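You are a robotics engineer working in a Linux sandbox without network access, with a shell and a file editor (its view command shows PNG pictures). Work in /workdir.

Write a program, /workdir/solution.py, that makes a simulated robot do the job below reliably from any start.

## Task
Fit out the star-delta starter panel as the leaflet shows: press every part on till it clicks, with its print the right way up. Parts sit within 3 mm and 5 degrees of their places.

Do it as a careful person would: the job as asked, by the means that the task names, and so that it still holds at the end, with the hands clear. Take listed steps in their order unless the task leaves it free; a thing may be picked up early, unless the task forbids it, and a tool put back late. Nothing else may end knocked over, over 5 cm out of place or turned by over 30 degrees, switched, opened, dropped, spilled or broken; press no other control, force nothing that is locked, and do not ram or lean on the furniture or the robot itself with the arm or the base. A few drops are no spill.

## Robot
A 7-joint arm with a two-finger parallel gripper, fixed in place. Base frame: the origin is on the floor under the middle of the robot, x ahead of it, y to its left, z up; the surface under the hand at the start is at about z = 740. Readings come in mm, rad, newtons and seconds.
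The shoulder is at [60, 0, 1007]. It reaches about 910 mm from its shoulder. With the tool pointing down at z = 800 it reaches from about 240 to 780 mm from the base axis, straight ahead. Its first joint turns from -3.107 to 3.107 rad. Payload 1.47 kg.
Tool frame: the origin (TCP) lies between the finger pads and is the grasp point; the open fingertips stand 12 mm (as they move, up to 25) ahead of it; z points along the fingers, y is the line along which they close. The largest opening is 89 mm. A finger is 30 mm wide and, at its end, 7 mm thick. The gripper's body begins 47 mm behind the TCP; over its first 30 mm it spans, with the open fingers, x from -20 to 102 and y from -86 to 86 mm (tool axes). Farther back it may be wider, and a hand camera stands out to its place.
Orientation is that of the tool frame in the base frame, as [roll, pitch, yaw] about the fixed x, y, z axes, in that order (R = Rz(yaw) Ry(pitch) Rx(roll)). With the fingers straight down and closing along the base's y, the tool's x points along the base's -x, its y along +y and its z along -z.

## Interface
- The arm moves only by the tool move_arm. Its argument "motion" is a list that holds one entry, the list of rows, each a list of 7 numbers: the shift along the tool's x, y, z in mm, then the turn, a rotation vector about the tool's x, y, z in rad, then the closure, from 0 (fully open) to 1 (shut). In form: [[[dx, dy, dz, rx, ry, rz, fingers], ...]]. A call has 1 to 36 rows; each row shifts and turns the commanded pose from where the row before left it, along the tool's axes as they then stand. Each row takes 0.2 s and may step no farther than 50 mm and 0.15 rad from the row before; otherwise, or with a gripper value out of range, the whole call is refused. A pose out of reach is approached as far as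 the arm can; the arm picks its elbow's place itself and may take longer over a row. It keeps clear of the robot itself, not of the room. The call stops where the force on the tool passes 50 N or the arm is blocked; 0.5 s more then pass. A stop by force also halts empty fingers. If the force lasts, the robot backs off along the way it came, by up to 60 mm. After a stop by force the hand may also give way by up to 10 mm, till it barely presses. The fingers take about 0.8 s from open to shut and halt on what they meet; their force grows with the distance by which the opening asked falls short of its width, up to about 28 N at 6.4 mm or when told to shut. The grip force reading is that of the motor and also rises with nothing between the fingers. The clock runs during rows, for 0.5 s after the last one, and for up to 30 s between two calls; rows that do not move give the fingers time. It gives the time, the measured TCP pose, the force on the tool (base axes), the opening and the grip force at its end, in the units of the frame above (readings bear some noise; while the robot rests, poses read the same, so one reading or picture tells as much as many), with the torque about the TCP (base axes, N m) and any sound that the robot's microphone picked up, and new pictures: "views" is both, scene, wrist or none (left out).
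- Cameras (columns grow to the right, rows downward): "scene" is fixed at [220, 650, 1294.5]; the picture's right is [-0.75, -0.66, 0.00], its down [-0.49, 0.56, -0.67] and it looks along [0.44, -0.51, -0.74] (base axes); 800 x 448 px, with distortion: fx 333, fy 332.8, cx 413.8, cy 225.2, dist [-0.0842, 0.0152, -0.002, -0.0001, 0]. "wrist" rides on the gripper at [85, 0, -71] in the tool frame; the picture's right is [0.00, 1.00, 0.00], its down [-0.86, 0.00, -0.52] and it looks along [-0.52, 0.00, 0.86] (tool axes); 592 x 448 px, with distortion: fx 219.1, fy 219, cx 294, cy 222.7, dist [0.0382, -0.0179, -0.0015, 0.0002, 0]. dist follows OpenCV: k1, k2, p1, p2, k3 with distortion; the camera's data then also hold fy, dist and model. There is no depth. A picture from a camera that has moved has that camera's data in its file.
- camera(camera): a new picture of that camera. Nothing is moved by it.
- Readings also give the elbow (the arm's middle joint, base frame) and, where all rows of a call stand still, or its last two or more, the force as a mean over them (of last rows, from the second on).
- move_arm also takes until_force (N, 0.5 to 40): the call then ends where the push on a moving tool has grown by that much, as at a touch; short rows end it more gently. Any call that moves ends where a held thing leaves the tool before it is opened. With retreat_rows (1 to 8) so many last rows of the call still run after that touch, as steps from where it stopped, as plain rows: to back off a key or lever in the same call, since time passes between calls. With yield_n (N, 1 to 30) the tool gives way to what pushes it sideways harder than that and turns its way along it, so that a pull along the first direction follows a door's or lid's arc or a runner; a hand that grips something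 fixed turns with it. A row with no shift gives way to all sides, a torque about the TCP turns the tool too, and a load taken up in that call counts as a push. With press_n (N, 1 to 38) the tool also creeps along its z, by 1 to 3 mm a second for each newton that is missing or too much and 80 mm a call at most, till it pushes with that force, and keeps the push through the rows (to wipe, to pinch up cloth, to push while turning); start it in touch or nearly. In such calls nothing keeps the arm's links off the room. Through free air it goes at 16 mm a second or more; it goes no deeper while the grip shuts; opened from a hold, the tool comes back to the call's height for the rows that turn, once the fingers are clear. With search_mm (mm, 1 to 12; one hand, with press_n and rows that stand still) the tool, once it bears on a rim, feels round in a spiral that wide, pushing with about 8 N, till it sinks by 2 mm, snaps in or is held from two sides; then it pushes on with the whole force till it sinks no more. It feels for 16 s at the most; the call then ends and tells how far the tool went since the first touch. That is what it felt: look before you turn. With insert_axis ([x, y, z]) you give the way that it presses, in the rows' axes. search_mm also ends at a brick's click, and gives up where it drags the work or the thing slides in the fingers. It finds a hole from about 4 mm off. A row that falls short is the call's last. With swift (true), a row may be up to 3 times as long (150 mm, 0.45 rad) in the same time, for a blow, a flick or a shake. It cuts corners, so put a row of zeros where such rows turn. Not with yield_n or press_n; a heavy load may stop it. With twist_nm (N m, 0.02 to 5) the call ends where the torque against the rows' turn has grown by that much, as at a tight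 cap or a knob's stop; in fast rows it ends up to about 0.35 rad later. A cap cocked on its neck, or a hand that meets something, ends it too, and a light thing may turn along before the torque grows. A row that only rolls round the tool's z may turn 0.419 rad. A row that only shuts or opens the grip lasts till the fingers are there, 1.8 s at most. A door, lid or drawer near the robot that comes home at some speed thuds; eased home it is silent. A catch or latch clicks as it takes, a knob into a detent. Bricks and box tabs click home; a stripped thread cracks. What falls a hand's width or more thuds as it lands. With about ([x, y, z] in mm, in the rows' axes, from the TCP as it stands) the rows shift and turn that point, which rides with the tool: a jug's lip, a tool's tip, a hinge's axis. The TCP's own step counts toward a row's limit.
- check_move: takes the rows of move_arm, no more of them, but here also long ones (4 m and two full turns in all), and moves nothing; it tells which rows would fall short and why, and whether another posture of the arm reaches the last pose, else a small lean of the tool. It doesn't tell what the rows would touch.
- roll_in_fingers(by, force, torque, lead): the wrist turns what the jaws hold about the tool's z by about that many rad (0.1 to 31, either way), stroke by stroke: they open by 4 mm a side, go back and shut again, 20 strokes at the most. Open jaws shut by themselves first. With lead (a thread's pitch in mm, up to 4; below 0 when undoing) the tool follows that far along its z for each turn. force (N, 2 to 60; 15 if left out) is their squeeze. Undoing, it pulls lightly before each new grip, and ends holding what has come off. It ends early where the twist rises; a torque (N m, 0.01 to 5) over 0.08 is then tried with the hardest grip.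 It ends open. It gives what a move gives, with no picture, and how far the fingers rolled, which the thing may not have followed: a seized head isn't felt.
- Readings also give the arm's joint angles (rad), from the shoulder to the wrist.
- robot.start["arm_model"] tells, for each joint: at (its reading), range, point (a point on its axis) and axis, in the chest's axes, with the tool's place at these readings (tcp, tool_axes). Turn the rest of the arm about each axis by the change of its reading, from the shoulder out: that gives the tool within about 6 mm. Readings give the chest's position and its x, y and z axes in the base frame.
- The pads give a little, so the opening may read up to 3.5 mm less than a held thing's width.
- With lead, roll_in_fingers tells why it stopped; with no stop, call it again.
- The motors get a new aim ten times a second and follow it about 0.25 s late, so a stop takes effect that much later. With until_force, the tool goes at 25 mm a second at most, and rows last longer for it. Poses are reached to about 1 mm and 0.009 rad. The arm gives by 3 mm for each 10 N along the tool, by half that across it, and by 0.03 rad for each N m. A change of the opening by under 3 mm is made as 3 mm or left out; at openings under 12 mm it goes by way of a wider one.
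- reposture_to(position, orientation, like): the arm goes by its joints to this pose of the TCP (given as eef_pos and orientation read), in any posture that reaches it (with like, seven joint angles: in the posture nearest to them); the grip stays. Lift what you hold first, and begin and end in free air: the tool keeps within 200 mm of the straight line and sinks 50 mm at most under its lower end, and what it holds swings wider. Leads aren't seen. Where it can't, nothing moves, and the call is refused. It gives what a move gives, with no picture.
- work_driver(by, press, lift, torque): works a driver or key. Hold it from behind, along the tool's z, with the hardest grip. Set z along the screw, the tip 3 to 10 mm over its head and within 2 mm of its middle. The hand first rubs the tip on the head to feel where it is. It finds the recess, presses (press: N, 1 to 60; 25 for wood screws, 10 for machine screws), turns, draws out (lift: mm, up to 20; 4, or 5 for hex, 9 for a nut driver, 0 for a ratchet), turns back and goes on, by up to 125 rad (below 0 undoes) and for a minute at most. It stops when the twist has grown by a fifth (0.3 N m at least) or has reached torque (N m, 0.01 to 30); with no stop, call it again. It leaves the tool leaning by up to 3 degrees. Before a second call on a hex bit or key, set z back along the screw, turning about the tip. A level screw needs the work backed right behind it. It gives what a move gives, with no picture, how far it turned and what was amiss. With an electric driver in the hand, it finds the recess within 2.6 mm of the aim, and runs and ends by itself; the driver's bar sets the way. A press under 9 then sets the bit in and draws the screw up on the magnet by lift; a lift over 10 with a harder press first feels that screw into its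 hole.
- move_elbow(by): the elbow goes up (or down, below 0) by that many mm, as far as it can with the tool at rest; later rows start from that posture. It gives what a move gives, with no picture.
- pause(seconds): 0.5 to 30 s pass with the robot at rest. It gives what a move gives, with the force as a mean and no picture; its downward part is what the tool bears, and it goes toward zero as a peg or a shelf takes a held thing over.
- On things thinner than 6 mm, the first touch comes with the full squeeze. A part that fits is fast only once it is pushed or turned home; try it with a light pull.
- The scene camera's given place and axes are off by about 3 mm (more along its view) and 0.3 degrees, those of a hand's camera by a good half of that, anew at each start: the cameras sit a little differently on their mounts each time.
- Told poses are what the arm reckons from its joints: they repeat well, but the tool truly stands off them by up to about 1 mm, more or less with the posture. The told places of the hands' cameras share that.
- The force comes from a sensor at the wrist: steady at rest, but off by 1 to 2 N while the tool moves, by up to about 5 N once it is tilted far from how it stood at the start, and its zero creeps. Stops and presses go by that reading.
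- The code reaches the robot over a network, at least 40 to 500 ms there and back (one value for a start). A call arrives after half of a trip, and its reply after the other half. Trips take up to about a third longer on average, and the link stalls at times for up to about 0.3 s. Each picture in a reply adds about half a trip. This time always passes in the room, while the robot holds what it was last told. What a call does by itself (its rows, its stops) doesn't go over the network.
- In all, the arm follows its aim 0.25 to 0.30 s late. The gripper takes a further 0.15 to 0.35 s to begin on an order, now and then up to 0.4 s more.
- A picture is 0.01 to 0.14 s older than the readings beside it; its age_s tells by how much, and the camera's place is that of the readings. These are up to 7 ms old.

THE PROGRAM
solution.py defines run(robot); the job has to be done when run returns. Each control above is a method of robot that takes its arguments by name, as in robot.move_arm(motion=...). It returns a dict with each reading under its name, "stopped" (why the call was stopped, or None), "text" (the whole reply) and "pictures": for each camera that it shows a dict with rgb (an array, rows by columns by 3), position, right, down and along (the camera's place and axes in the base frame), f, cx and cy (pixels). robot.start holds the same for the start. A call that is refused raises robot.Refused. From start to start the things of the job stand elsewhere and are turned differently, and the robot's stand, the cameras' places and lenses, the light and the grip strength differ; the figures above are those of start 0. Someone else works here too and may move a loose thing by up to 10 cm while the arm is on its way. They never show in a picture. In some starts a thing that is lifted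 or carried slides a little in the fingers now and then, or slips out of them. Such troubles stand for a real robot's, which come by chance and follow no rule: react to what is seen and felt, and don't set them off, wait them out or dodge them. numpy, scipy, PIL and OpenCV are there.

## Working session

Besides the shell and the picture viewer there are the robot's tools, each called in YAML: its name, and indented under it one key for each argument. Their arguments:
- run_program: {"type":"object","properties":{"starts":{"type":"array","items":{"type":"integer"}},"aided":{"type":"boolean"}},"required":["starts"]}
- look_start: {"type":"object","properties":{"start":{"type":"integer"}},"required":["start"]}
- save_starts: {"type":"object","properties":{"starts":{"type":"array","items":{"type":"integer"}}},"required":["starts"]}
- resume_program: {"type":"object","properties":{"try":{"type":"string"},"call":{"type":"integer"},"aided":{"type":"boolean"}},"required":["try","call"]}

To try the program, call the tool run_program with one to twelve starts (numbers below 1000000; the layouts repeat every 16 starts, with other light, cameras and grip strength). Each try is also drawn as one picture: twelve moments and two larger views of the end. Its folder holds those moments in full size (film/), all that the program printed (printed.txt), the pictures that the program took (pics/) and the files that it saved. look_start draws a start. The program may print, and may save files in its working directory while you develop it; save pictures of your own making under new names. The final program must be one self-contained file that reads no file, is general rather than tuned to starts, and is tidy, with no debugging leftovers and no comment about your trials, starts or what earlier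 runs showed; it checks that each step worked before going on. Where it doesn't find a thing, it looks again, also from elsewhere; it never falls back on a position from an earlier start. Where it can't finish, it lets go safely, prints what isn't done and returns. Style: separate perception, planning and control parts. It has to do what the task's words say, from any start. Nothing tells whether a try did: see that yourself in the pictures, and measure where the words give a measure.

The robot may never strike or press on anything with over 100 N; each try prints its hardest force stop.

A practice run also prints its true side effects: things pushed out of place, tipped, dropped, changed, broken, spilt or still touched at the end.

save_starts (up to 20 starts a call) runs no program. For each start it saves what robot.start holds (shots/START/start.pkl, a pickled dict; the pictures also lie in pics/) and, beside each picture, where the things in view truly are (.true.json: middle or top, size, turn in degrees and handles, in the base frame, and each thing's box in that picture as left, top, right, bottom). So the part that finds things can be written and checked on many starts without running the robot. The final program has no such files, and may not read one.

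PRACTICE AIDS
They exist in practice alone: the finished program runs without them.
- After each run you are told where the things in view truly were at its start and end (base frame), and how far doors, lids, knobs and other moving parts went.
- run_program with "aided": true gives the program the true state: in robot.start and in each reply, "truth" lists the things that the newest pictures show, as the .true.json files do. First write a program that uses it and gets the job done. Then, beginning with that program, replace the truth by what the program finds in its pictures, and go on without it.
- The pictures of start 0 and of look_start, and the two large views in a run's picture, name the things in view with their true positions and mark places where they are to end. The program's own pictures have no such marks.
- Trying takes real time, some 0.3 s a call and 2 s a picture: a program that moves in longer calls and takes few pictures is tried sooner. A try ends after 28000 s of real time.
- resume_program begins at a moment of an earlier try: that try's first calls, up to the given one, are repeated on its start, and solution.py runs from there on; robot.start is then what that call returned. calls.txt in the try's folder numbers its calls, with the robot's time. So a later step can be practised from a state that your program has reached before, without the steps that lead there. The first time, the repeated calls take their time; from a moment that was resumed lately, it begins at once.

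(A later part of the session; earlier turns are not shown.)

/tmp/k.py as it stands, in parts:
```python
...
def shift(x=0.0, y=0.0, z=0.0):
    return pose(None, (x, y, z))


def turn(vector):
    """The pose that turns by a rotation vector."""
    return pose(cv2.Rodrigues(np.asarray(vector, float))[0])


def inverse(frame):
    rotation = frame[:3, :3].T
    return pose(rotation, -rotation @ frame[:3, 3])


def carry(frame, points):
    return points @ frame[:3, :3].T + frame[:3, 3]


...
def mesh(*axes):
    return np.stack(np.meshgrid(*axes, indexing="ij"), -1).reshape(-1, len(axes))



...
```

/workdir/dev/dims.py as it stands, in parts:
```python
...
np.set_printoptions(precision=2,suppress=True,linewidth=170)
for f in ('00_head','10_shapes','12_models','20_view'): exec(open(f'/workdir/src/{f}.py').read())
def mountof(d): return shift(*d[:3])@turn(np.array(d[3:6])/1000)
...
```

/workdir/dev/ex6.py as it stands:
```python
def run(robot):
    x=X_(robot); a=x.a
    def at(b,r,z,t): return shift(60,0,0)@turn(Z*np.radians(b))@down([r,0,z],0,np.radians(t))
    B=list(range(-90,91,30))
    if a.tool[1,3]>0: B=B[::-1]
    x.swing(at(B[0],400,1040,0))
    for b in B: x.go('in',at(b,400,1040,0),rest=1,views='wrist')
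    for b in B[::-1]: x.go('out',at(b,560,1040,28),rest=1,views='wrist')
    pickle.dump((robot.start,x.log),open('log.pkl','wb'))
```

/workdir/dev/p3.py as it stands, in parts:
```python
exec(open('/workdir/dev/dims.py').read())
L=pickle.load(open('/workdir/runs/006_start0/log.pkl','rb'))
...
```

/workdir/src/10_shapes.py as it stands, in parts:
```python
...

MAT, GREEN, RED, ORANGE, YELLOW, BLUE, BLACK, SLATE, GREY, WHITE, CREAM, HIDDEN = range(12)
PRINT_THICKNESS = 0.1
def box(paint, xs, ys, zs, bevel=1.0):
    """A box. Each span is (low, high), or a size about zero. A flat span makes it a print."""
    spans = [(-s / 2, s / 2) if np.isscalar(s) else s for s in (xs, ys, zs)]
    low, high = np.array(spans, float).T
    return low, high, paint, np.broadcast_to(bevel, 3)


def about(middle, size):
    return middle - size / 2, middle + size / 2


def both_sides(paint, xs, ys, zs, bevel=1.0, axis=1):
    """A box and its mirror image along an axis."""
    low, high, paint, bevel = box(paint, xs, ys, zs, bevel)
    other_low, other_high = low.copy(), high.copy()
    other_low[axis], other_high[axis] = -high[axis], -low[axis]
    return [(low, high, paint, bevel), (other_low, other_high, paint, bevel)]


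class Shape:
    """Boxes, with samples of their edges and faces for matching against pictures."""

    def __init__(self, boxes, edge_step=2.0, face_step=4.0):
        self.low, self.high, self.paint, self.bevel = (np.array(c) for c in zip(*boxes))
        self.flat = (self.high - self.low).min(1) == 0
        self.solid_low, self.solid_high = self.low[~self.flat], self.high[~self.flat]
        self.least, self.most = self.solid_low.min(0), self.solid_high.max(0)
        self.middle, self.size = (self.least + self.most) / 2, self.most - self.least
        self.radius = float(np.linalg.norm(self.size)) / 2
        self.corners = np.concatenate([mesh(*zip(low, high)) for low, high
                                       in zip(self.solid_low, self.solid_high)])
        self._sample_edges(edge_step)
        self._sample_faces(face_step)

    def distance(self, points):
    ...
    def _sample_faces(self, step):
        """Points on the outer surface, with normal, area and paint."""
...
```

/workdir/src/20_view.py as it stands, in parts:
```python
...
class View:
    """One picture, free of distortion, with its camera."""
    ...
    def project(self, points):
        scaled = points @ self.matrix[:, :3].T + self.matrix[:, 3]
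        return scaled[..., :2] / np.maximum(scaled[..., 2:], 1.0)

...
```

run_program:
  starts: [8,9,10,11,12,13,14,15]

```text
start 8: the program ran to its end; ended at 33 s after 15 calls; force stops 0; side effects: none; picture: runs/008_start8/film.png
truly, at the start (base frame, mm): end stop middle [647.0, 123.0, 746.0], turned -96.0 degrees; terminal block middle [300.0, -305.0, 748.0], turned -179.0 degrees; terminal block middle [308.0, -208.0, 748.0], turned -91.0 degrees; terminal block middle [327.0, 165.0, 748.0], turned 84.0 degrees; terminal block middle [378.0, -470.0, 748.0], turned -6.0 degrees; end stop middle [325.0, -551.0, 746.0], turned -83.0 degrees; timer base middle [462.0, 243.0, 754.0], turned -136.0 degrees; control breaker middle [450.0, 180.0, 778.0], turned -87.0 degrees; three-pole breaker middle [439.0, 344.0, 767.0], turned 164.0 degrees; relay base middle [628.0, -174.0, 754.0], turned 3.0 degrees; overload relay middle [750.0, -453.0, 762.0], turned 51.0 degrees; small contactor middle [486.0, -412.0, 762.0], turned 117.0 degrees; small contactor middle [692.0, 246.0, 762.0], turned 138.0 degrees; main contactor middle [461.0, 103.0, 767.0], turned -34.0 degrees; auxiliary block middle [320.0, 43.0, 756.0], turned 170.0 degrees; plug-in timer middle [623.0, 11.0, 760.0], turned 20.0 degrees
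truly, at the end (base frame, mm): end stop middle [647.0, 123.0, 746.0], turned -96.0 degrees; terminal block middle [300.0, -305.0, 748.0], turned -179.0 degrees; terminal block middle [308.0, -208.0, 748.0], turned -91.0 degrees; terminal block middle [327.0, 165.0, 748.0], turned 84.0 degrees; terminal block middle [378.0, -470.0, 748.0], turned -6.0 degrees; end stop middle [325.0, -551.0, 746.0], turned -83.0 degrees; timer base middle [462.0, 243.0, 754.0], turned -136.0 degrees; control breaker middle [450.0, 180.0, 778.0], turned -87.0 degrees; three-pole breaker middle [439.0, 344.0, 767.0], turned 164.0 degrees; relay base middle [628.0, -174.0, 754.0], turned 3.0 degrees; overload relay middle [750.0, -453.0, 762.0], turned 51.0 degrees; small contactor middle [486.0, -412.0, 762.0], turned 117.0 degrees; small contactor middle [692.0, 246.0, 762.0], turned 138.0 degrees; main contactor middle [461.0, 103.0, 767.0], turned -34.0 degrees; auxiliary block middle [320.0, 43.0, 756.0], turned 170.0 degrees; plug-in timer middle [623.0, 11.0, 760.0], turned 20.0 degrees

start 9: the program ran to its end; ended at 37 s after 15 calls; force stops 0; side effects: none; picture: runs/008_start9/film.png
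truly, at the start (base frame, mm): end stop middle [590.0, 260.0, 746.0], turned 12.0 degrees; terminal block middle [329.0, -306.0, 748.0], turned -108.0 degrees; terminal block middle [396.0, -507.0, 748.0], turned 171.0 degrees; terminal block middle [362.0, 161.0, 748.0], turned -133.0 degrees; terminal block middle [537.0, -390.0, 748.0], turned 8.0 degrees; end stop middle [287.0, -193.0, 746.0], turned 42.0 degrees; timer base middle [550.0, 418.0, 754.0], turned 20.0 degrees; control breaker middle [458.0, 251.0, 778.0], turned -81.0 degrees; three-pole breaker middle [571.0, 130.0, 767.0], turned 1.0 degrees; overload relay middle [536.0, -530.0, 762.0], turned 107.0 degrees; small contactor middle [430.0, -392.0, 762.0], turned 99.0 degrees; small contactor middle [690.0, 241.0, 762.0], turned -92.0 degrees; main contactor middle [397.0, 332.0, 767.0], turned 178.0 degrees; auxiliary block middle [282.0, 95.0, 756.0], turned 106.0 degrees; plug-in timer middle [471.0, 146.0, 760.0], turned 135.0 degrees; plug-in relay middle [312.0, -492.0, 751.0], turned -27.0 degrees
truly, at the end (base frame, mm): end stop middle [590.0, 260.0, 746.0], turned 12.0 degrees; terminal block middle [329.0, -306.0, 748.0], turned -108.0 degrees; terminal block middle [396.0, -507.0, 748.0], turned 171.0 degrees; terminal block middle [362.0, 161.0, 748.0], turned -133.0 degrees; terminal block middle [537.0, -390.0, 748.0], turned 8.0 degrees; end stop middle [287.0, -193.0, 746.0], turned 42.0 degrees; timer base middle [550.0, 418.0, 754.0], turned 20.0 degrees; control breaker middle [458.0, 251.0, 778.0], turned -81.0 degrees; three-pole breaker middle [571.0, 130.0, 767.0], turned 1.0 degrees; overload relay middle [536.0, -530.0, 762.0], turned 107.0 degrees; small contactor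 middle [430.0, -392.0, 762.0], turned 99.0 degrees; small contactor middle [690.0, 241.0, 762.0], turned -92.0 degrees; main contactor middle [397.0, 332.0, 767.0], turned 178.0 degrees; auxiliary block middle [282.0, 95.0, 756.0], turned 106.0 degrees; plug-in timer middle [471.0, 146.0, 760.0], turned 135.0 degrees; plug-in relay middle [312.0, -492.0, 751.0], turned -27.0 degrees

start 10: the program ran to its end; ended at 36 s after 15 calls; force stops 0; side effects: none; picture: runs/008_start10/film.png
truly, at the start (base frame, mm): end stop middle [217.0, 551.0, 746.0], turned 71.0 degrees; terminal block middle [875.0, 1.0, 748.0], turned 32.0 degrees; terminal block middle [789.0, -101.0, 748.0], turned -45.0 degrees; terminal block middle [453.0, 625.0, 748.0], turned 171.0 degrees; terminal block middle [732.0, 14.0, 748.0], turned 24.0 degrees; end stop middle [656.0, 127.0, 746.0], turned -149.0 degrees; timer base middle [129.0, 524.0, 754.0], turned 31.0 degrees; control breaker middle [190.0, 424.0, 778.0], turned -35.0 degrees; three-pole breaker middle [387.0, 507.0, 767.0], turned -76.0 degrees; relay base middle [360.0, 132.0, 754.0], turned -156.0 degrees; overload relay middle [733.0, 206.0, 762.0], turned -3.0 degrees; small contactor middle [546.0, 35.0, 762.0], turned -147.0 degrees; small contactor middle [73.0, 608.0, 762.0], turned 29.0 degrees; main contactor middle [291.0, 429.0, 783.0], turned -32.0 degrees; auxiliary block middle [251.0, 249.0, 756.0], turned 166.0 degrees; plug-in timer middle [70.0, 440.0, 760.0], turned 24.0 degrees
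truly, at the end (base frame, mm): end stop middle [217.0, 551.0, 746.0], turned 71.0 degrees; terminal block middle [875.0, 1.0, 748.0], turned 32.0 degrees; terminal block middle [789.0, -101.0, 748.0], turned -45.0 degrees; terminal block middle [453.0, 625.0, 748.0], turned 171.0 degrees; terminal block middle [732.0, 14.0, 748.0], turned 24.0 degrees; end stop middle [656.0, 127.0, 746.0], turned -149.0 degrees; timer base middle [129.0, 524.0, 754.0], turned 31.0 degrees; control breaker middle [190.0, 424.0, 778.0], turned -35.0 degrees; three-pole breaker middle [387.0, 507.0, 767.0], turned -76.0 degrees; relay base middle [360.0, 132.0, 754.0], turned -156.0 degrees; overload relay middle [733.0, 206.0, 762.0], turned -3.0 degrees; small contactor middle [546.0, 35.0, 762.0], turned -147.0 degrees; small contactor middle [73.0, 608.0, 762.0], turned 29.0 degrees; main contactor middle [291.0, 429.0, 783.0], turned -32.0 degrees; auxiliary block middle [251.0, 249.0, 756.0], turned 166.0 degrees; plug-in timer middle [70.0, 440.0, 760.0], turned 24.0 degrees

start 11: the program ran to its end; ended at 34 s after 15 calls; force stops 0; side effects: none; picture: runs/008_start11/film.png
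truly, at the start (base frame, mm): end stop middle [249.0, 411.0, 746.0], turned 152.0 degrees; terminal block middle [627.0, -124.0, 748.0], turned 26.0 degrees; terminal block middle [637.0, 106.0, 748.0], turned -71.0 degrees; terminal block middle [197.0, 321.0, 748.0], turned 30.0 degrees; terminal block middle [518.0, -16.0, 748.0], turned -162.0 degrees; end stop middle [549.0, 71.0, 746.0], turned -129.0 degrees; timer base middle [52.0, 597.0, 754.0], turned -124.0 degrees; control breaker middle [159.0, 538.0, 778.0], turned -73.0 degrees; three-pole breaker middle [185.0, 646.0, 767.0], turned -131.0 degrees; relay base middle [426.0, 46.0, 754.0], turned 21.0 degrees; overload relay middle [792.0, -47.0, 762.0], turned 60.0 degrees; small contactor middle [764.0, 134.0, 762.0], turned -55.0 degrees; small contactor middle [114.0, 417.0, 762.0], turned 121.0 degrees; main contactor middle [315.0, 497.0, 767.0], turned 55.0 degrees; auxiliary block middle [272.0, 241.0, 756.0], turned 66.0 degrees; plug-in timer middle [404.0, 670.0, 760.0], turned 9.0 degrees
truly, at the end (base frame, mm): end stop middle [249.0, 411.0, 746.0], turned 152.0 degrees; terminal block middle [627.0, -124.0, 748.0], turned 26.0 degrees; terminal block middle [637.0, 106.0, 748.0], turned -71.0 degrees; terminal block middle [197.0, 321.0, 748.0], turned 30.0 degrees; terminal block middle [518.0, -16.0, 748.0], turned -162.0 degrees; end stop middle [549.0, 71.0, 746.0], turned -129.0 degrees; timer base middle [52.0, 597.0, 754.0], turned -124.0 degrees; control breaker middle [159.0, 538.0, 778.0], turned -73.0 degrees; three-pole breaker middle [185.0, 646.0, 767.0], turned -131.0 degrees; relay base middle [426.0, 46.0, 754.0], turned 21.0 degrees; overload relay middle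 [792.0, -47.0, 762.0], turned 60.0 degrees; small contactor middle [764.0, 134.0, 762.0], turned -55.0 degrees; small contactor middle [114.0, 417.0, 762.0], turned 121.0 degrees; main contactor middle [315.0, 497.0, 767.0], turned 55.0 degrees; auxiliary block middle [272.0, 241.0, 756.0], turned 66.0 degrees; plug-in timer middle [404.0, 670.0, 760.0], turned 9.0 degrees

start 12: the program ran to its end; ended at 40 s after 15 calls; force stops 0; side effects: none; picture: runs/008_start12/film.png
truly, at the start (base frame, mm): end stop middle [127.0, 442.0, 746.0], turned -1.0 degrees; terminal block middle [688.0, -23.0, 748.0], turned -78.0 degrees; terminal block middle [363.0, 108.0, 748.0], turned 150.0 degrees; terminal block middle [52.0, 541.0, 748.0], turned -101.0 degrees; terminal block middle [747.0, -64.0, 748.0], turned 77.0 degrees; end stop middle [582.0, 34.0, 746.0], turned 119.0 degrees; timer base middle [291.0, 630.0, 754.0], turned -1.0 degrees; control breaker middle [204.0, 508.0, 778.0], turned -23.0 degrees; three-pole breaker middle [154.0, 678.0, 767.0], turned -55.0 degrees; relay base middle [670.0, -133.0, 754.0], turned 100.0 degrees; overload relay middle [852.0, 68.0, 762.0], turned 13.0 degrees; small contactor middle [755.0, 148.0, 762.0], turned -47.0 degrees; small contactor middle [545.0, 408.0, 780.0], turned -121.0 degrees; main contactor middle [335.0, 438.0, 783.0], turned -61.0 degrees; auxiliary block middle [203.0, 305.0, 756.0], turned -43.0 degrees; plug-in timer middle [258.0, 360.0, 760.0], turned -111.0 degrees
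truly, at the end (base frame, mm): end stop middle [127.0, 442.0, 746.0], turned -1.0 degrees; terminal block middle [688.0, -23.0, 748.0], turned -78.0 degrees; terminal block middle [363.0, 108.0, 748.0], turned 150.0 degrees; terminal block middle [52.0, 541.0, 748.0], turned -101.0 degrees; terminal block middle [747.0, -64.0, 748.0], turned 77.0 degrees; end stop middle [582.0, 34.0, 746.0], turned 119.0 degrees; timer base middle [291.0, 630.0, 754.0], turned -1.0 degrees; control breaker middle [204.0, 508.0, 778.0], turned -23.0 degrees; three-pole breaker middle [154.0, 678.0, 767.0], turned -55.0 degrees; relay base middle [670.0, -133.0, 754.0], turned 100.0 degrees; overload relay middle [852.0, 68.0, 762.0], turned 13.0 degrees; small contactor middle [755.0, 148.0, 762.0], turned -47.0 degrees; small contactor middle [545.0, 408.0, 780.0], turned -121.0 degrees; main contactor middle [335.0, 438.0, 783.0], turned -61.0 degrees; auxiliary block middle [203.0, 305.0, 756.0], turned -43.0 degrees; plug-in timer middle [258.0, 360.0, 760.0], turned -111.0 degrees

start 13: the program ran to its end; ended at 35 s after 15 calls; force stops 0; side effects: none; picture: runs/008_start13/film.png
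truly, at the start (base frame, mm): end stop middle [461.0, 382.0, 746.0], turned -180.0 degrees; terminal block middle [293.0, -362.0, 748.0], turned -60.0 degrees; terminal block middle [273.0, -239.0, 748.0], turned 151.0 degrees; terminal block middle [382.0, 305.0, 748.0], turned 4.0 degrees; terminal block middle [251.0, -109.0, 748.0], turned 93.0 degrees; end stop middle [574.0, -260.0, 746.0], turned -133.0 degrees; timer base middle [255.0, 527.0, 754.0], turned -68.0 degrees; control breaker middle [315.0, 396.0, 778.0], turned -79.0 degrees; three-pole breaker middle [484.0, 283.0, 767.0], turned 157.0 degrees; relay base middle [604.0, -372.0, 754.0], turned 96.0 degrees; overload relay middle [423.0, -199.0, 762.0], turned -32.0 degrees; small contactor middle [436.0, -391.0, 762.0], turned 171.0 degrees; small contactor middle [663.0, 375.0, 762.0], turned -85.0 degrees; main contactor middle [440.0, 487.0, 767.0], turned 63.0 degrees; auxiliary block middle [308.0, 276.0, 756.0], turned -148.0 degrees; plug-in timer middle [338.0, 525.0, 760.0], turned 92.0 degrees
truly, at the end (base frame, mm): end stop middle [461.0, 382.0, 746.0], turned -180.0 degrees; terminal block middle [382.0, 305.0, 748.0], turned 4.0 degrees; end stop middle [574.0, -260.0, 746.0], turned -133.0 degrees; timer base middle [255.0, 527.0, 754.0], turned -68.0 degrees; control breaker middle [315.0, 396.0, 778.0], turned -79.0 degrees; three-pole breaker middle [484.0, 283.0, 767.0], turned 157.0 degrees; relay base middle [604.0, -372.0, 754.0], turned 96.0 degrees; overload relay middle [423.0, -199.0, 762.0], turned -32.0 degrees; small contactor middle [436.0, -391.0, 762.0], turned 171.0 degrees; small contactor middle [663.0, 375.0, 762.0], turned -85.0 degrees; main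 contactor middle [440.0, 487.0, 767.0], turned 63.0 degrees; auxiliary block middle [308.0, 276.0, 756.0], turned -148.0 degrees; plug-in timer middle [338.0, 525.0, 760.0], turned 92.0 degrees; plug-in relay middle [528.0, -186.0, 751.0], turned 164.0 degrees

start 14: the program ran to its end; ended at 36 s after 15 calls; force stops 0; side effects: none; picture: runs/008_start14/film.png
truly, at the start (base frame, mm): end stop middle [316.0, 407.0, 746.0], turned 50.0 degrees; terminal block middle [522.0, -49.0, 748.0], turned -109.0 degrees; terminal block middle [745.0, 55.0, 748.0], turned 113.0 degrees; terminal block middle [105.0, 417.0, 748.0], turned -110.0 degrees; terminal block middle [913.0, 166.0, 748.0], turned 45.0 degrees; end stop middle [598.0, -111.0, 746.0], turned -19.0 degrees; timer base middle [362.0, 604.0, 754.0], turned 61.0 degrees; control breaker middle [210.0, 402.0, 778.0], turned -19.0 degrees; three-pole breaker middle [373.0, 474.0, 767.0], turned 27.0 degrees; relay base middle [551.0, 41.0, 754.0], turned 167.0 degrees; overload relay middle [838.0, -42.0, 762.0], turned 137.0 degrees; small contactor middle [671.0, -34.0, 762.0], turned -92.0 degrees; small contactor middle [296.0, 710.0, 762.0], turned 168.0 degrees; main contactor middle [124.0, 555.0, 767.0], turned -74.0 degrees; auxiliary block middle [253.0, 251.0, 756.0], turned 113.0 degrees; plug-in timer middle [28.0, 477.0, 760.0], turned -68.0 degrees
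truly, at the end (base frame, mm): end stop middle [316.0, 407.0, 746.0], turned 50.0 degrees; terminal block middle [522.0, -49.0, 748.0], turned -109.0 degrees; terminal block middle [745.0, 55.0, 748.0], turned 113.0 degrees; terminal block middle [105.0, 417.0, 748.0], turned -110.0 degrees; terminal block middle [913.0, 166.0, 748.0], turned 45.0 degrees; end stop middle [598.0, -111.0, 746.0], turned -19.0 degrees; timer base middle [362.0, 604.0, 754.0], turned 61.0 degrees; control breaker middle [210.0, 402.0, 778.0], turned -19.0 degrees; three-pole breaker middle [373.0, 474.0, 767.0], turned 27.0 degrees; relay base middle [551.0, 41.0, 754.0], turned 167.0 degrees; overload relay middle [838.0, -42.0, 762.0], turned 137.0 degrees; small contactor middle [671.0, -34.0, 762.0], turned -92.0 degrees; small contactor middle [296.0, 710.0, 762.0], turned 168.0 degrees; main contactor middle [124.0, 555.0, 767.0], turned -74.0 degrees; auxiliary block middle [253.0, 251.0, 756.0], turned 113.0 degrees; plug-in timer middle [28.0, 477.0, 760.0], turned -68.0 degrees

start 15: the program ran to its end; ended at 32 s after 15 calls; force stops 0; side effects: none; picture: runs/008_start15/film.png
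truly, at the start (base frame, mm): end stop middle [293.0, 322.0, 761.0], turned -50.0 degrees; terminal block middle [297.0, -192.0, 748.0], turned -12.0 degrees; terminal block middle [331.0, -96.0, 748.0], turned 35.0 degrees; terminal block middle [294.0, 451.0, 748.0], turned -103.0 degrees; terminal block middle [215.0, -35.0, 748.0], turned 80.0 degrees; end stop middle [687.0, -93.0, 746.0], turned -16.0 degrees; timer base middle [414.0, 445.0, 754.0], turned -103.0 degrees; control breaker middle [388.0, 505.0, 778.0], turned -80.0 degrees; three-pole breaker middle [529.0, 440.0, 767.0], turned -19.0 degrees; relay base middle [699.0, -189.0, 754.0], turned 101.0 degrees; overload relay middle [574.0, -348.0, 762.0], turned -179.0 degrees; small contactor middle [443.0, -223.0, 762.0], turned 1.0 degrees; small contactor middle [244.0, 613.0, 762.0], turned 1.0 degrees; main contactor middle [415.0, 354.0, 767.0], turned 93.0 degrees; auxiliary block middle [409.0, 641.0, 756.0], turned 29.0 degrees; plug-in timer middle [508.0, 546.0, 760.0], turned -15.0 degrees
truly, at the end (base frame, mm): end stop middle [293.0, 322.0, 761.0], turned -50.0 degrees; terminal block middle [297.0, -192.0, 748.0], turned -12.0 degrees; terminal block middle [331.0, -96.0, 748.0], turned 35.0 degrees; terminal block middle [294.0, 451.0, 748.0], turned -103.0 degrees; terminal block middle [215.0, -35.0, 748.0], turned 80.0 degrees; end stop middle [687.0, -93.0, 746.0], turned -16.0 degrees; timer base middle [414.0, 445.0, 754.0], turned -103.0 degrees; control breaker middle [388.0, 505.0, 778.0], turned -80.0 degrees; three-pole breaker middle [529.0, 440.0, 767.0], turned -19.0 degrees; relay base middle [699.0, -189.0, 754.0], turned 101.0 degrees; overload relay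 middle [574.0, -348.0, 762.0], turned -179.0 degrees; small contactor middle [443.0, -223.0, 762.0], turned 1.0 degrees; small contactor middle [244.0, 613.0, 762.0], turned 1.0 degrees; main contactor middle [415.0, 354.0, 767.0], turned 93.0 degrees; auxiliary block middle [409.0, 641.0, 756.0], turned 29.0 degrees; plug-in timer middle [508.0, 546.0, 760.0], turned -15.0 degrees
```

```bash
cd /workdir
cat > dev/data.py <<'EOF'
import pickle,json,glob
def survey(s):
    st,L=pickle.load(open(f'/workdir/runs/00{7 if s<8 else 8}_start{s}/log.pkl','rb')); return st,[r for t,r in L]
def truth(s):
    T={}
    for c in ('scene','wrist'):
        for t in json.load(open(f'/workdir/shots/{s}/pics/000_{c}.true.json'))['things']: T[tuple(t['centre'])]=t
    return list(T.values())
EOF
ls runs/007_start4; python - <<'EOF'
exec(open('/workdir/dev/data.py').read())
import cv2,numpy as np
st,L=survey(4)
ims=[cv2.resize(r['pictures']['wrist']['rgb'][:330,:,::-1],(474,264),interpolation=cv2.INTER_AREA) for r in L]; ims+=[cv2.resize(st['pictures']['scene']['rgb'][...,::-1],(474,264))]*2
cv2.imwrite('/workdir/v/a.png',np.vstack([np.hstack(ims[i:i+4]) for i in range(0,16,4)]))
print(L[0]['pictures']['wrist']['right'],L[0]['pictures']['wrist']['position'],L[3]['pictures']['wrist'].keys())
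for r in L[:9]: print(r['eef_pos'],r['pictures']['wrist']['age_s'] if 'age_s' in r['pictures']['wrist'] else '')
EOF
```

```text
calls.txt
film
film.png
log.pkl
pics
printed.txt
solution.py
x.txt
[1.     0.0031 0.0031] [  58.6  485.7 1110.1] dict_keys(['position', 'right', 'down', 'along', 'f', 'cx', 'cy', 'fy', 'dist', 'model', 'age_s', 'rgb'])
[60.2, 399.9, 1040.4] 0.024
[260.3, 346.2, 1039.9] 0.031
[406.9, 199.5, 1039.6] 0.038
[459.9, -0.5, 1039.8] 0.015
[406.8, -200.3, 1040.6] 0.022
[259.5, -346.9, 1039.8] 0.023
[59.7, -400.1, 1040.1] 0.047
[60.0, -560.2, 1039.9] 0.03
[340.6, -485.2, 1040.3] 0.031
```

View /workdir/v/a.png

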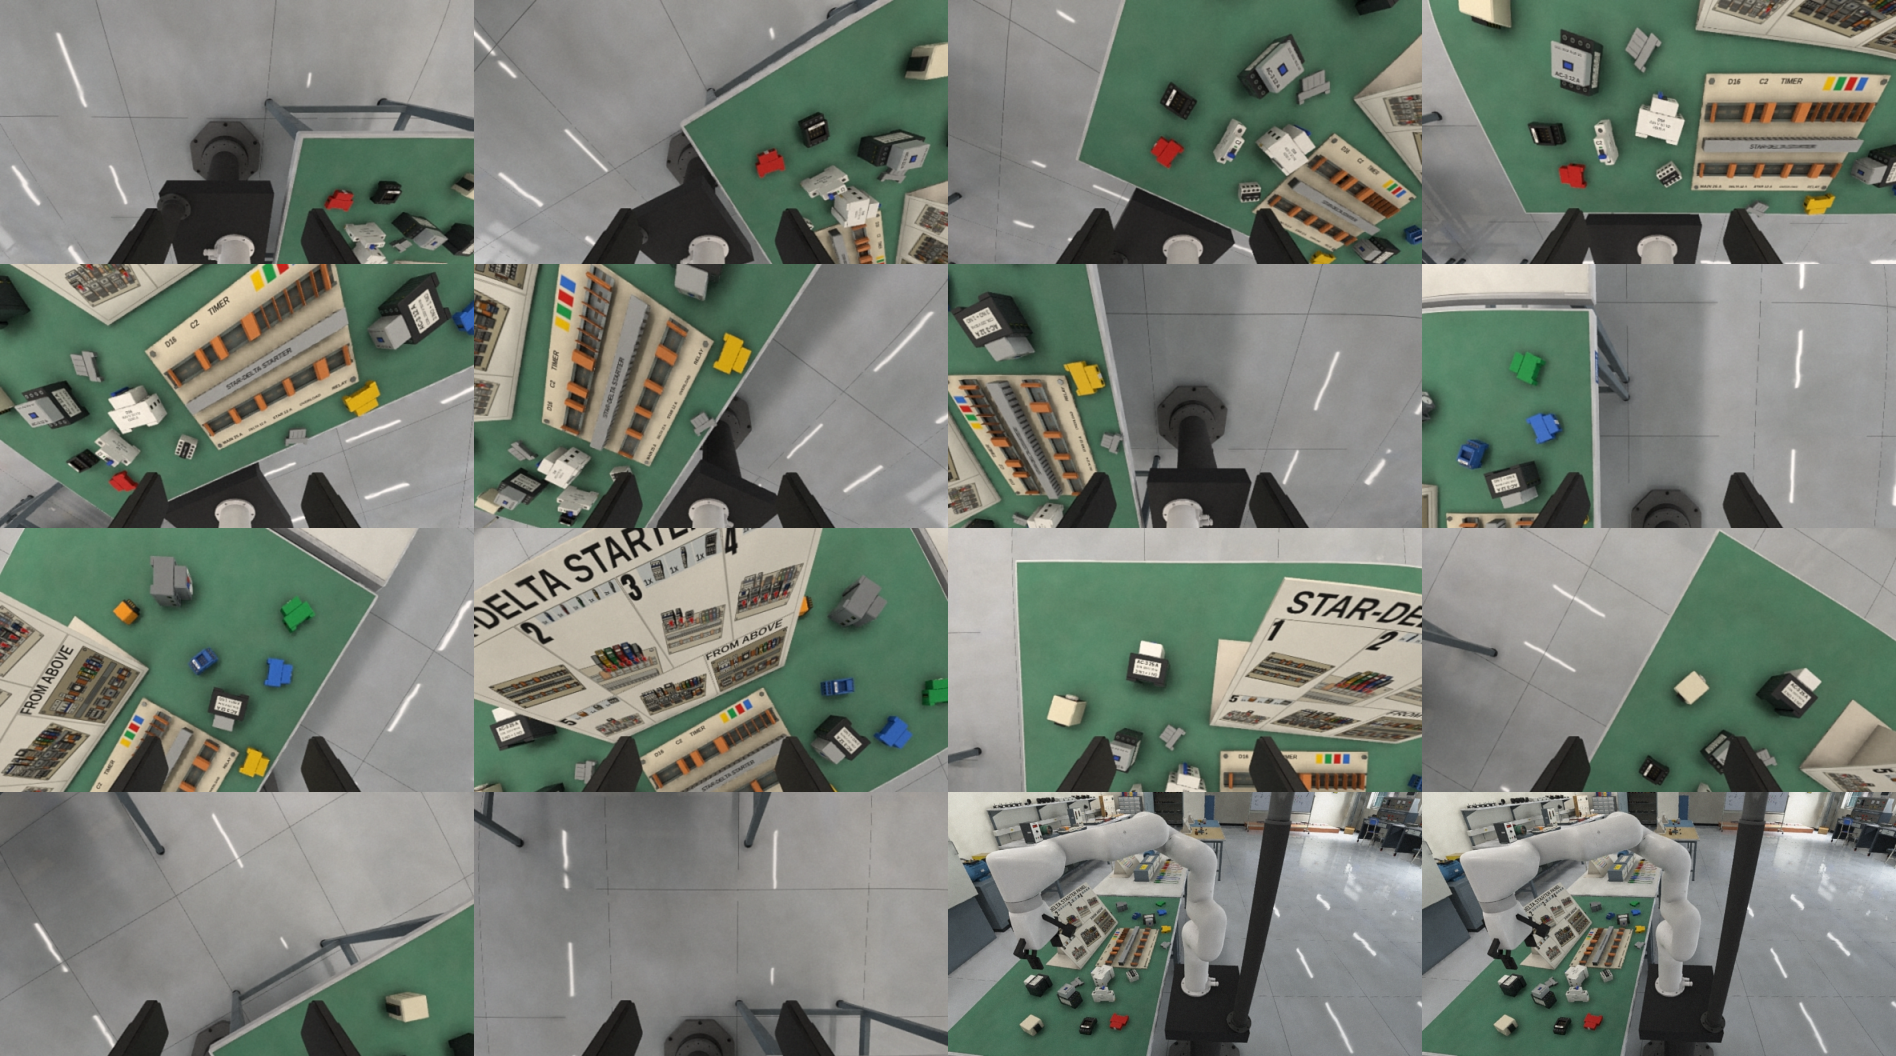

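```bash
cd /workdir && python - <<'EOF'
s=open('src/10_shapes.py').read()
s=s.replace("MAT, GREEN, RED, ORANGE, YELLOW, BLUE, BLACK, SLATE, GREY, WHITE, CREAM, HIDDEN = range(12)","MAT, GREEN, RED, ORANGE, YELLOW, BLUE, BLACK, SLATE, GREY, WHITE, CREAM, MIXED = range(12)")
open('src/10_shapes.py','w').write(s)
EOF
cat > src/12_models.py <<'EOF'


FOOT_HEIGHT = 5.5
RAIL_WIDTH = 35.0
RAIL_TOP = 12.8
PLATE_TOP = 4.8
FAR_RAIL, NEAR_RAIL = 62.0, -62.0

# The middles and widths of the slots between the panel's dividers.
SLOTS = {FAR_RAIL: [(-112.8, 54), (-61, 18), (-12, 40), (38, 12), (56, 16), (76, 16), (96, 16),
                    (116, 16), (134, 12)],
         NEAR_RAIL: [(-117.3, 55), (-51.3, 45), (9.6, 45), (70.6, 45), (130.2, 30)]}
TERMINAL_PAINTS = {"yellow": YELLOW, "green": GREEN, "red": RED, "blue": BLUE}


def rail_body(paint, width, length, height):
    """The body of a part, with the two feet that straddle the rail."""
    return [box(paint, width, length, (FOOT_HEIGHT, height)),
            *both_sides(paint, width, (18, length / 2), (0, FOOT_HEIGHT), 0.3)]


def terminal_shape(paint):
    return Shape([*rail_body(paint, 15.7, 58, 34), box(paint, 15.7, 40, (34, 54)),
                  box(WHITE, 12, 8, (54, 54))])


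def end_stop_shape():
    return Shape([*rail_body(GREY, 11.7, 52, 20), box(GREY, 11.7, 36, (20, 42))])


def breaker_shape(width):
    return Shape([*rail_body(WHITE, width, 80, 47), box(WHITE, width, 45, (47, 69)),
                  box(BLUE, width - 4, (-13.6, -6.1), (69, 75.8)),
                  box(BLACK, width - 9, (-6.1, 3), (69, 69))])


def contactor_shape(width, nose_paint, *extras):
    return Shape([*rail_body(BLACK, width, 75, 54), box(nose_paint, width, 42, (54, 80)),
                  *both_sides(WHITE, (width / 2, width / 2), 50, (16, 44), axis=0), *extras])


def overload_shape():
    return Shape([*rail_body(SLATE, 45, 70, 45), box(SLATE, 45, 40, (45, 69)),
                  box(WHITE, 38, (-17.2, -9.1), (69, 69)), box(BLUE, (8.7, 16.4), (7, 14), (69, 69)),
                  box(RED, (8.7, 16.4), (-4.5, 3), (69, 69))])


def base_shape(paint, width):
    return Shape([*rail_body(paint, width, 58, 20), box(paint, width, 36, (20, 28.5)),
                  box(WHITE, width - 9, (-17.8, -13), (28.5, 28.5))])


def timer_shape():
    return Shape([box(BLACK, 27, 20, (0, 7.5)), box(CREAM, 39.7, 48, (7.5, 60), 2),
                  box(WHITE, 19, 19, (60, 66), (1, 1, 4)), box(BLACK, 36, 44, (60, 60))])


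def relay_shape():
    return Shape([box(BLACK, 16, 21, (0, 7.3)), box(BLACK, 23.5, 28, (7.3, 12)),
                  box(ORANGE, 23.5, 28, (12, 42), 1.5), box(WHITE, 18.4, 15.6, (42, 42))])


def auxiliary_shape():
    return Shape([box(WHITE, 44, 40, (0, 26)), box(BLACK, 44, 15.6, (26, 31.8), 0.5)])


def panel_shape():
    boxes = [box(CREAM, 330, 250, (0, PLATE_TOP), 0.3), box(GREY, 294.5, 23.7, (PLATE_TOP, 35.2), 0.3)]
    for y, slots in SLOTS.items():
        across = about(y, RAIL_WIDTH - 0.3)
        boxes.append(box(SLATE, 310, across, (PLATE_TOP, RAIL_TOP), 0))
        sides = [middle + side * (width / 2 + 0.6) for middle, width in slots for side in (-1, 1)]
        sides = [sides[0] - 7, *sides, sides[-1] + 7]
        for left, right in zip(sides[::2], sides[1::2]):
            slope = min(2.8, (right - left) / 2 - 0.4)
            boxes += [box(ORANGE, (left, right), across, (RAIL_TOP, 17), 0),
                      box(ORANGE, (left + slope, right - slope), across, (17, 21.2), 0)]
    boxes += [box(paint, about(x, 14.4), (98.3, 120.1), (PLATE_TOP, PLATE_TOP), 0)
              for (x, _), paint in zip(SLOTS[FAR_RAIL][4:], TERMINAL_PAINTS.values())]
    return Shape(boxes, edge_step=4, face_count=1500)
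EOF
python - <<'EOF'
s=open('/workdir/src/10_shapes.py').read()
s=s.replace("def __init__(self, boxes, edge_step=2.0, face_step=4.0):","def __init__(self, boxes, edge_step=2.0, face_count=300):")
s=s.replace("        self._sample_faces(face_step)\n","        self._sample_faces(np.sqrt(2 * self.size @ np.roll(self.size, 1) / face_count))\n")
open('/workdir/src/10_shapes.py','w').write(s)
s=open('/workdir/dev/dims.py').read()
s=s.replace("('00_head','10_shapes','12_models','20_view')","('00_head','10_shapes','12_models','20_view')")
open('/workdir/dev/dims.py','w').write(s)
EOF
cat > dev/c2.py <<'EOF'
exec(open('/workdir/dev/dims.py').read()); exec(open('/workdir/dev/data.py').read())
def render(v,things):
    u,w=np.meshgrid(np.arange(v.width),np.arange(v.height)); rays=(np.stack([u,w,np.ones_like(u)],-1)@np.linalg.inv(v.lens).T@v.frame[:3,:3].T).astype(np.float32)
    depth=np.full(u.shape,1e4,np.float32); paint=np.full(u.shape,255,np.uint8); up=np.zeros(u.shape); idn=np.full(u.shape,-1)
    for n,(S,T) in enumerate(things):
        eye=carry(inverse(T),v.eye)
        for lo,hi,p,fl in zip(S.low,S.high,S.paint,S.flat):
            lo,hi=lo-.05*fl,hi+.05*fl
            px=v.project(carry(T,mesh(*zip(lo,hi)))); a=np.clip(px.min(0),0,2000).astype(int); b=np.clip(px.max(0)+2,0,2000).astype(int); win=np.s_[a[1]:b[1],a[0]:b[0]]
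            d=rays[win]@T[:3,:3]; t1,t2=(lo-eye)/d,(hi-eye)/d; e=np.minimum(t1,t2); en=e.max(-1); le=np.maximum(t1,t2).min(-1)
            h=(en<=le)&(en>0)&(en<depth[win]); depth[win][h]=en[h]; paint[win][h]=p; up[win][h]=np.abs(T[2,:3])[e.argmax(-1)][h]; idn[win][h]=n
    return paint,up,idn
def matcol(v):
    f=v.rgb[:260].reshape(-1,3).astype(float); m=(f[:,1]>1.25*f[:,0])&(f[:,1]>1.06*f[:,2])&(f[:,1]<2.2*f[:,0]); return np.median(f[m],0) if m.sum()>3000 else None
SH=dict(stop=end_stop_shape(),c2=breaker_shape(18),d16=breaker_shape(54),small=contactor_shape(44.6,GREY,box(BLUE,10,8,(80,80))),main=contactor_shape(54.5,WHITE,box(BLUE,23,14,(80,86))),ovl=overload_shape(),rbase=base_shape(BLUE,29.8),tbase=base_shape(BLACK,39.7),timer=timer_shape(),relay=relay_shape(),panel=panel_shape())
if __name__=='__main__':
    d,M=pickle.load(open('/workdir/dev/fit0.pkl','rb')); things=[];names=[]
    for n,b,Ts in M:
        for i,T in enumerate(Ts): things.append((terminal_shape([YELLOW,GREEN,RED,BLUE][i]) if n=='term' else SH[n],T)); names.append(n)
    things.append((auxiliary_shape(),shift(231.7,65.5,740)@turn(Z*np.radians(107)))); names.append('aux')
    st,L=survey(0); acc={}
    for r in L:
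        v=View(r['pictures']['wrist'],mountof(d)); m=matcol(v); print(m)
        if m is None: continue
        lg=np.log(v.rgb*(np.array([77,120,100])/m)+10); F=np.stack([lg.mean(-1),lg[...,0]-lg[...,1],lg[...,2]-lg[...,1]],-1)
        paint,up,idn=render(v,things); paint[255:]=255
        for n in range(len(things)):
            for p in np.unique(paint[idn==n]):
                if p==255: continue
                k=cv2.erode(((paint==p)&(idn==n)).astype(np.uint8),np.ones((3,3)))>0
                for top in (0,1): acc.setdefault((p,names[n],top),[]).append(F[k&((up>.7)==top)])
    for k in sorted(acc):
        a=np.concatenate(acc[k])
        if len(a)>60: print(*k,len(a),*np.percentile(a,[10,50,90],axis=0).T)
EOF
python dev/c2.py
```

```text
[ 76. 123. 103.]
[ 80. 128. 108.]
[ 74. 120. 101.]
[ 83. 132. 112.]
[ 81. 129. 109.]
[ 81. 129. 109.]
[ 78. 125. 105.]
[ 80. 128. 109.]
[ 78. 125. 105.]
[ 75. 120. 101.]
[ 72. 116.  97.]
[ 86. 137. 116.]
[ 86. 137. 115.]
[ 84. 134. 113.]
1 panel 1 307 [4.35 4.39 4.46] [-1.35 -1.26 -0.97] [-0.65 -0.62 -0.56]
1 term 0 413 [3.45 3.82 4.43] [-1.69 -1.2  -0.83] [-0.68 -0.56 -0.43]
1 term 1 3529 [4.37 4.43 4.55] [-1.19 -1.11 -0.89] [-0.6  -0.57 -0.5 ]
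2 panel 1 301 [4.22 4.27 4.33] [1.23 1.43 1.49] [-0.16 -0.12 -0.08]
2 term 0 439 [3.53 3.76 4.34] [0.79 1.11 1.41] [-0.22 -0.13 -0.07]
2 term 1 3407 [4.31 4.38 4.47] [1.11 1.23 1.37] [-0.11 -0.08 -0.05]
3 panel 0 1169 [4.23 4.57 4.77] [0.39 0.45 0.49] [-0.58 -0.5  -0.4 ]
3 panel 1 3644 [4.51 4.81 4.89] [0.39 0.43 0.46] [-0.56 -0.5  -0.42]
3 relay 0 742 [4.14 4.29 4.67] [0.27 0.39 0.44] [-1.19 -0.96 -0.61]
3 relay 1 1942 [4.76 4.85 4.92] [0.33 0.37 0.39] [-1.03 -0.96 -0.78]
4 panel 1 305 [4.76 4.84 4.92] [0.13 0.15 0.16] [-1.58 -1.43 -1.16]
4 term 0 352 [3.67 4.24 4.82] [0.14 0.18 0.24] [-2.09 -1.4  -1.07]
4 term 1 2892 [4.72 4.79 4.88] [0.15 0.16 0.18] [-1.63 -1.49 -1.21]
5 c2 0 67 [4.41 4.46 4.71] [-0.34 -0.27 -0.1 ] [0.33 0.66 0.71]
5 c2 1 242 [4.43 4.53 4.69] [-0.4  -0.34 -0.25] [0.53 0.7  0.77]
5 d16 0 233 [3.8  4.01 4.3 ] [-0.54 -0.44 -0.24] [0.47 0.71 0.8 ]
5 d16 1 62 [4.36 4.54 4.67] [-0.37 -0.29 -0.23] [0.56 0.66 0.75]
5 main 0 66 [4.02 4.14 4.42] [-0.54 -0.45 -0.32] [0.6  0.69 0.76]
5 panel 1 293 [4.65 4.7  4.74] [-0.69 -0.65 -0.52] [0.5  0.56 0.58]
5 rbase 0 1260 [3.81 4.16 4.49] [-0.71 -0.58 -0.39] [0.26 0.43 0.55]
5 rbase 1 1341 [4.01 4.34 4.64] [-0.57 -0.4  -0.21] [0.28 0.44 0.55]
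5 term 0 1221 [3.74 4.07 4.38] [-0.84 -0.68 -0.48] [0.27 0.54 0.64]
5 term 1 3336 [4.65 4.76 4.85] [-0.63 -0.56 -0.5 ] [0.5  0.54 0.6 ]
6 main 0 1673 [3.42 3.73 3.95] [-0.28 -0.17 -0.04] [-0.11 -0.05  0.01]
6 main 1 1605 [3.91 4.01 4.13] [-0.08 -0.03 -0.  ] [-0.01  0.02  0.05]
6 relay 0 118 [3.22 3.49 3.87] [-0.36 -0.17  0.06] [-0.38 -0.15 -0.07]
6 relay 1 562 [3.76 4.04 4.45] [-0.    0.09  0.18] [-0.5  -0.26 -0.03]
6 small 0 3058 [3.48 3.69 3.93] [-0.28 -0.18 -0.1 ] [-0.12 -0.04  0.02]
6 small 1 3222 [3.74 4.03 4.22] [-0.11 -0.05 -0.02] [-0.03  0.01  0.04]
6 tbase 0 1799 [3.19 3.49 3.83] [-0.29 -0.17 -0.05] [-0.15 -0.07 -0.  ]
6 tbase 1 5264 [3.42 3.84 4.17] [-0.08 -0.02  0.05] [-0.12 -0.03  0.02]
6 timer 0 121 [3.42 3.71 4.12] [-0.22 -0.08  0.06] [-0.32 -0.07 -0.01]
7 ovl 0 5477 [4.07 4.36 4.64] [-0.16 -0.1  -0.05] [-0.05 -0.01  0.05]
7 ovl 1 5015 [4.16 4.78 5.37] [-0.09 -0.04  0.01] [-0.02  0.02  0.04]
7 panel 0 334 [4.05 4.51 4.68] [-0.04 -0.01  0.07] [-0.13 -0.08 -0.06]
7 panel 1 11498 [3.98 4.3  4.57] [-0.08 -0.04  0.06] [-0.11 -0.06 -0.03]
8 panel 0 1993 [4.42 5.01 5.1 ] [-0.04 -0.02  0.  ] [-0.04 -0.    0.01]
8 panel 1 7462 [4.84 5.08 5.12] [-0.04 -0.02 -0.01] [-0.01  0.01  0.02]
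8 small 0 2648 [4.5  4.78 4.94] [-0.12 -0.08 -0.04] [-0.03  0.    0.03]
8 small 1 3787 [5.   5.15 5.19] [-0.04 -0.03 -0.02] [-0.01  0.    0.01]
8 stop 0 714 [4.21 4.54 4.92] [-0.13 -0.08 -0.04] [-0.02  0.    0.03]
8 stop 1 4536 [4.94 5.06 5.11] [-0.05 -0.03 -0.01] [-0.    0.01  0.02]
9 aux 0 142 [4.23 4.87 5.12] [-0.05 -0.01  0.01] [-0.1  -0.05 -0.03]
9 c2 0 5775 [4.88 5.09 5.23] [-0.06 -0.03 -0.01] [-0.04 -0.03 -0.01]
9 c2 1 1922 [4.75 5.28 5.42] [-0.04 -0.    0.01] [-0.03 -0.02 -0.  ]
9 d16 0 6451 [4.77 5.04 5.22] [-0.06 -0.04 -0.02] [-0.05 -0.03  0.  ]
9 d16 1 13314 [5.35 5.45 5.47] [0.   0.01 0.03] [-0.02 -0.01 -0.01]
9 main 0 677 [4.81 5.04 5.26] [-0.06 -0.03  0.  ] [-0.05 -0.02  0.01]
9 main 1 1987 [5.1  5.39 5.44] [-0.    0.01  0.02] [-0.03 -0.02 -0.01]
9 ovl 1 441 [4.97 5.3  5.4 ] [-0.01 -0.    0.01] [-0.03 -0.02 -0.01]
9 small 0 407 [4.75 4.93 5.05] [-0.06 -0.04 -0.02] [-0.08 -0.05 -0.03]
9 small 1 1285 [4.97 5.28 5.39] [-0.01 -0.    0.01] [-0.03 -0.02 -0.01]
9 tbase 1 118 [4.98 5.37 5.48] [0.   0.02 0.03] [-0.03 -0.02 -0.01]
10 panel 1 45176 [4.96 5.17 5.33] [0.02 0.03 0.05] [-0.11 -0.1  -0.09]
10 timer 0 880 [4.64 4.9  5.02] [-0.08 -0.03 -0.02] [-0.12 -0.11 -0.09]
10 timer 1 1701 [5.3  5.32 5.33] [0.01 0.02 0.03] [-0.09 -0.08 -0.07]
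```

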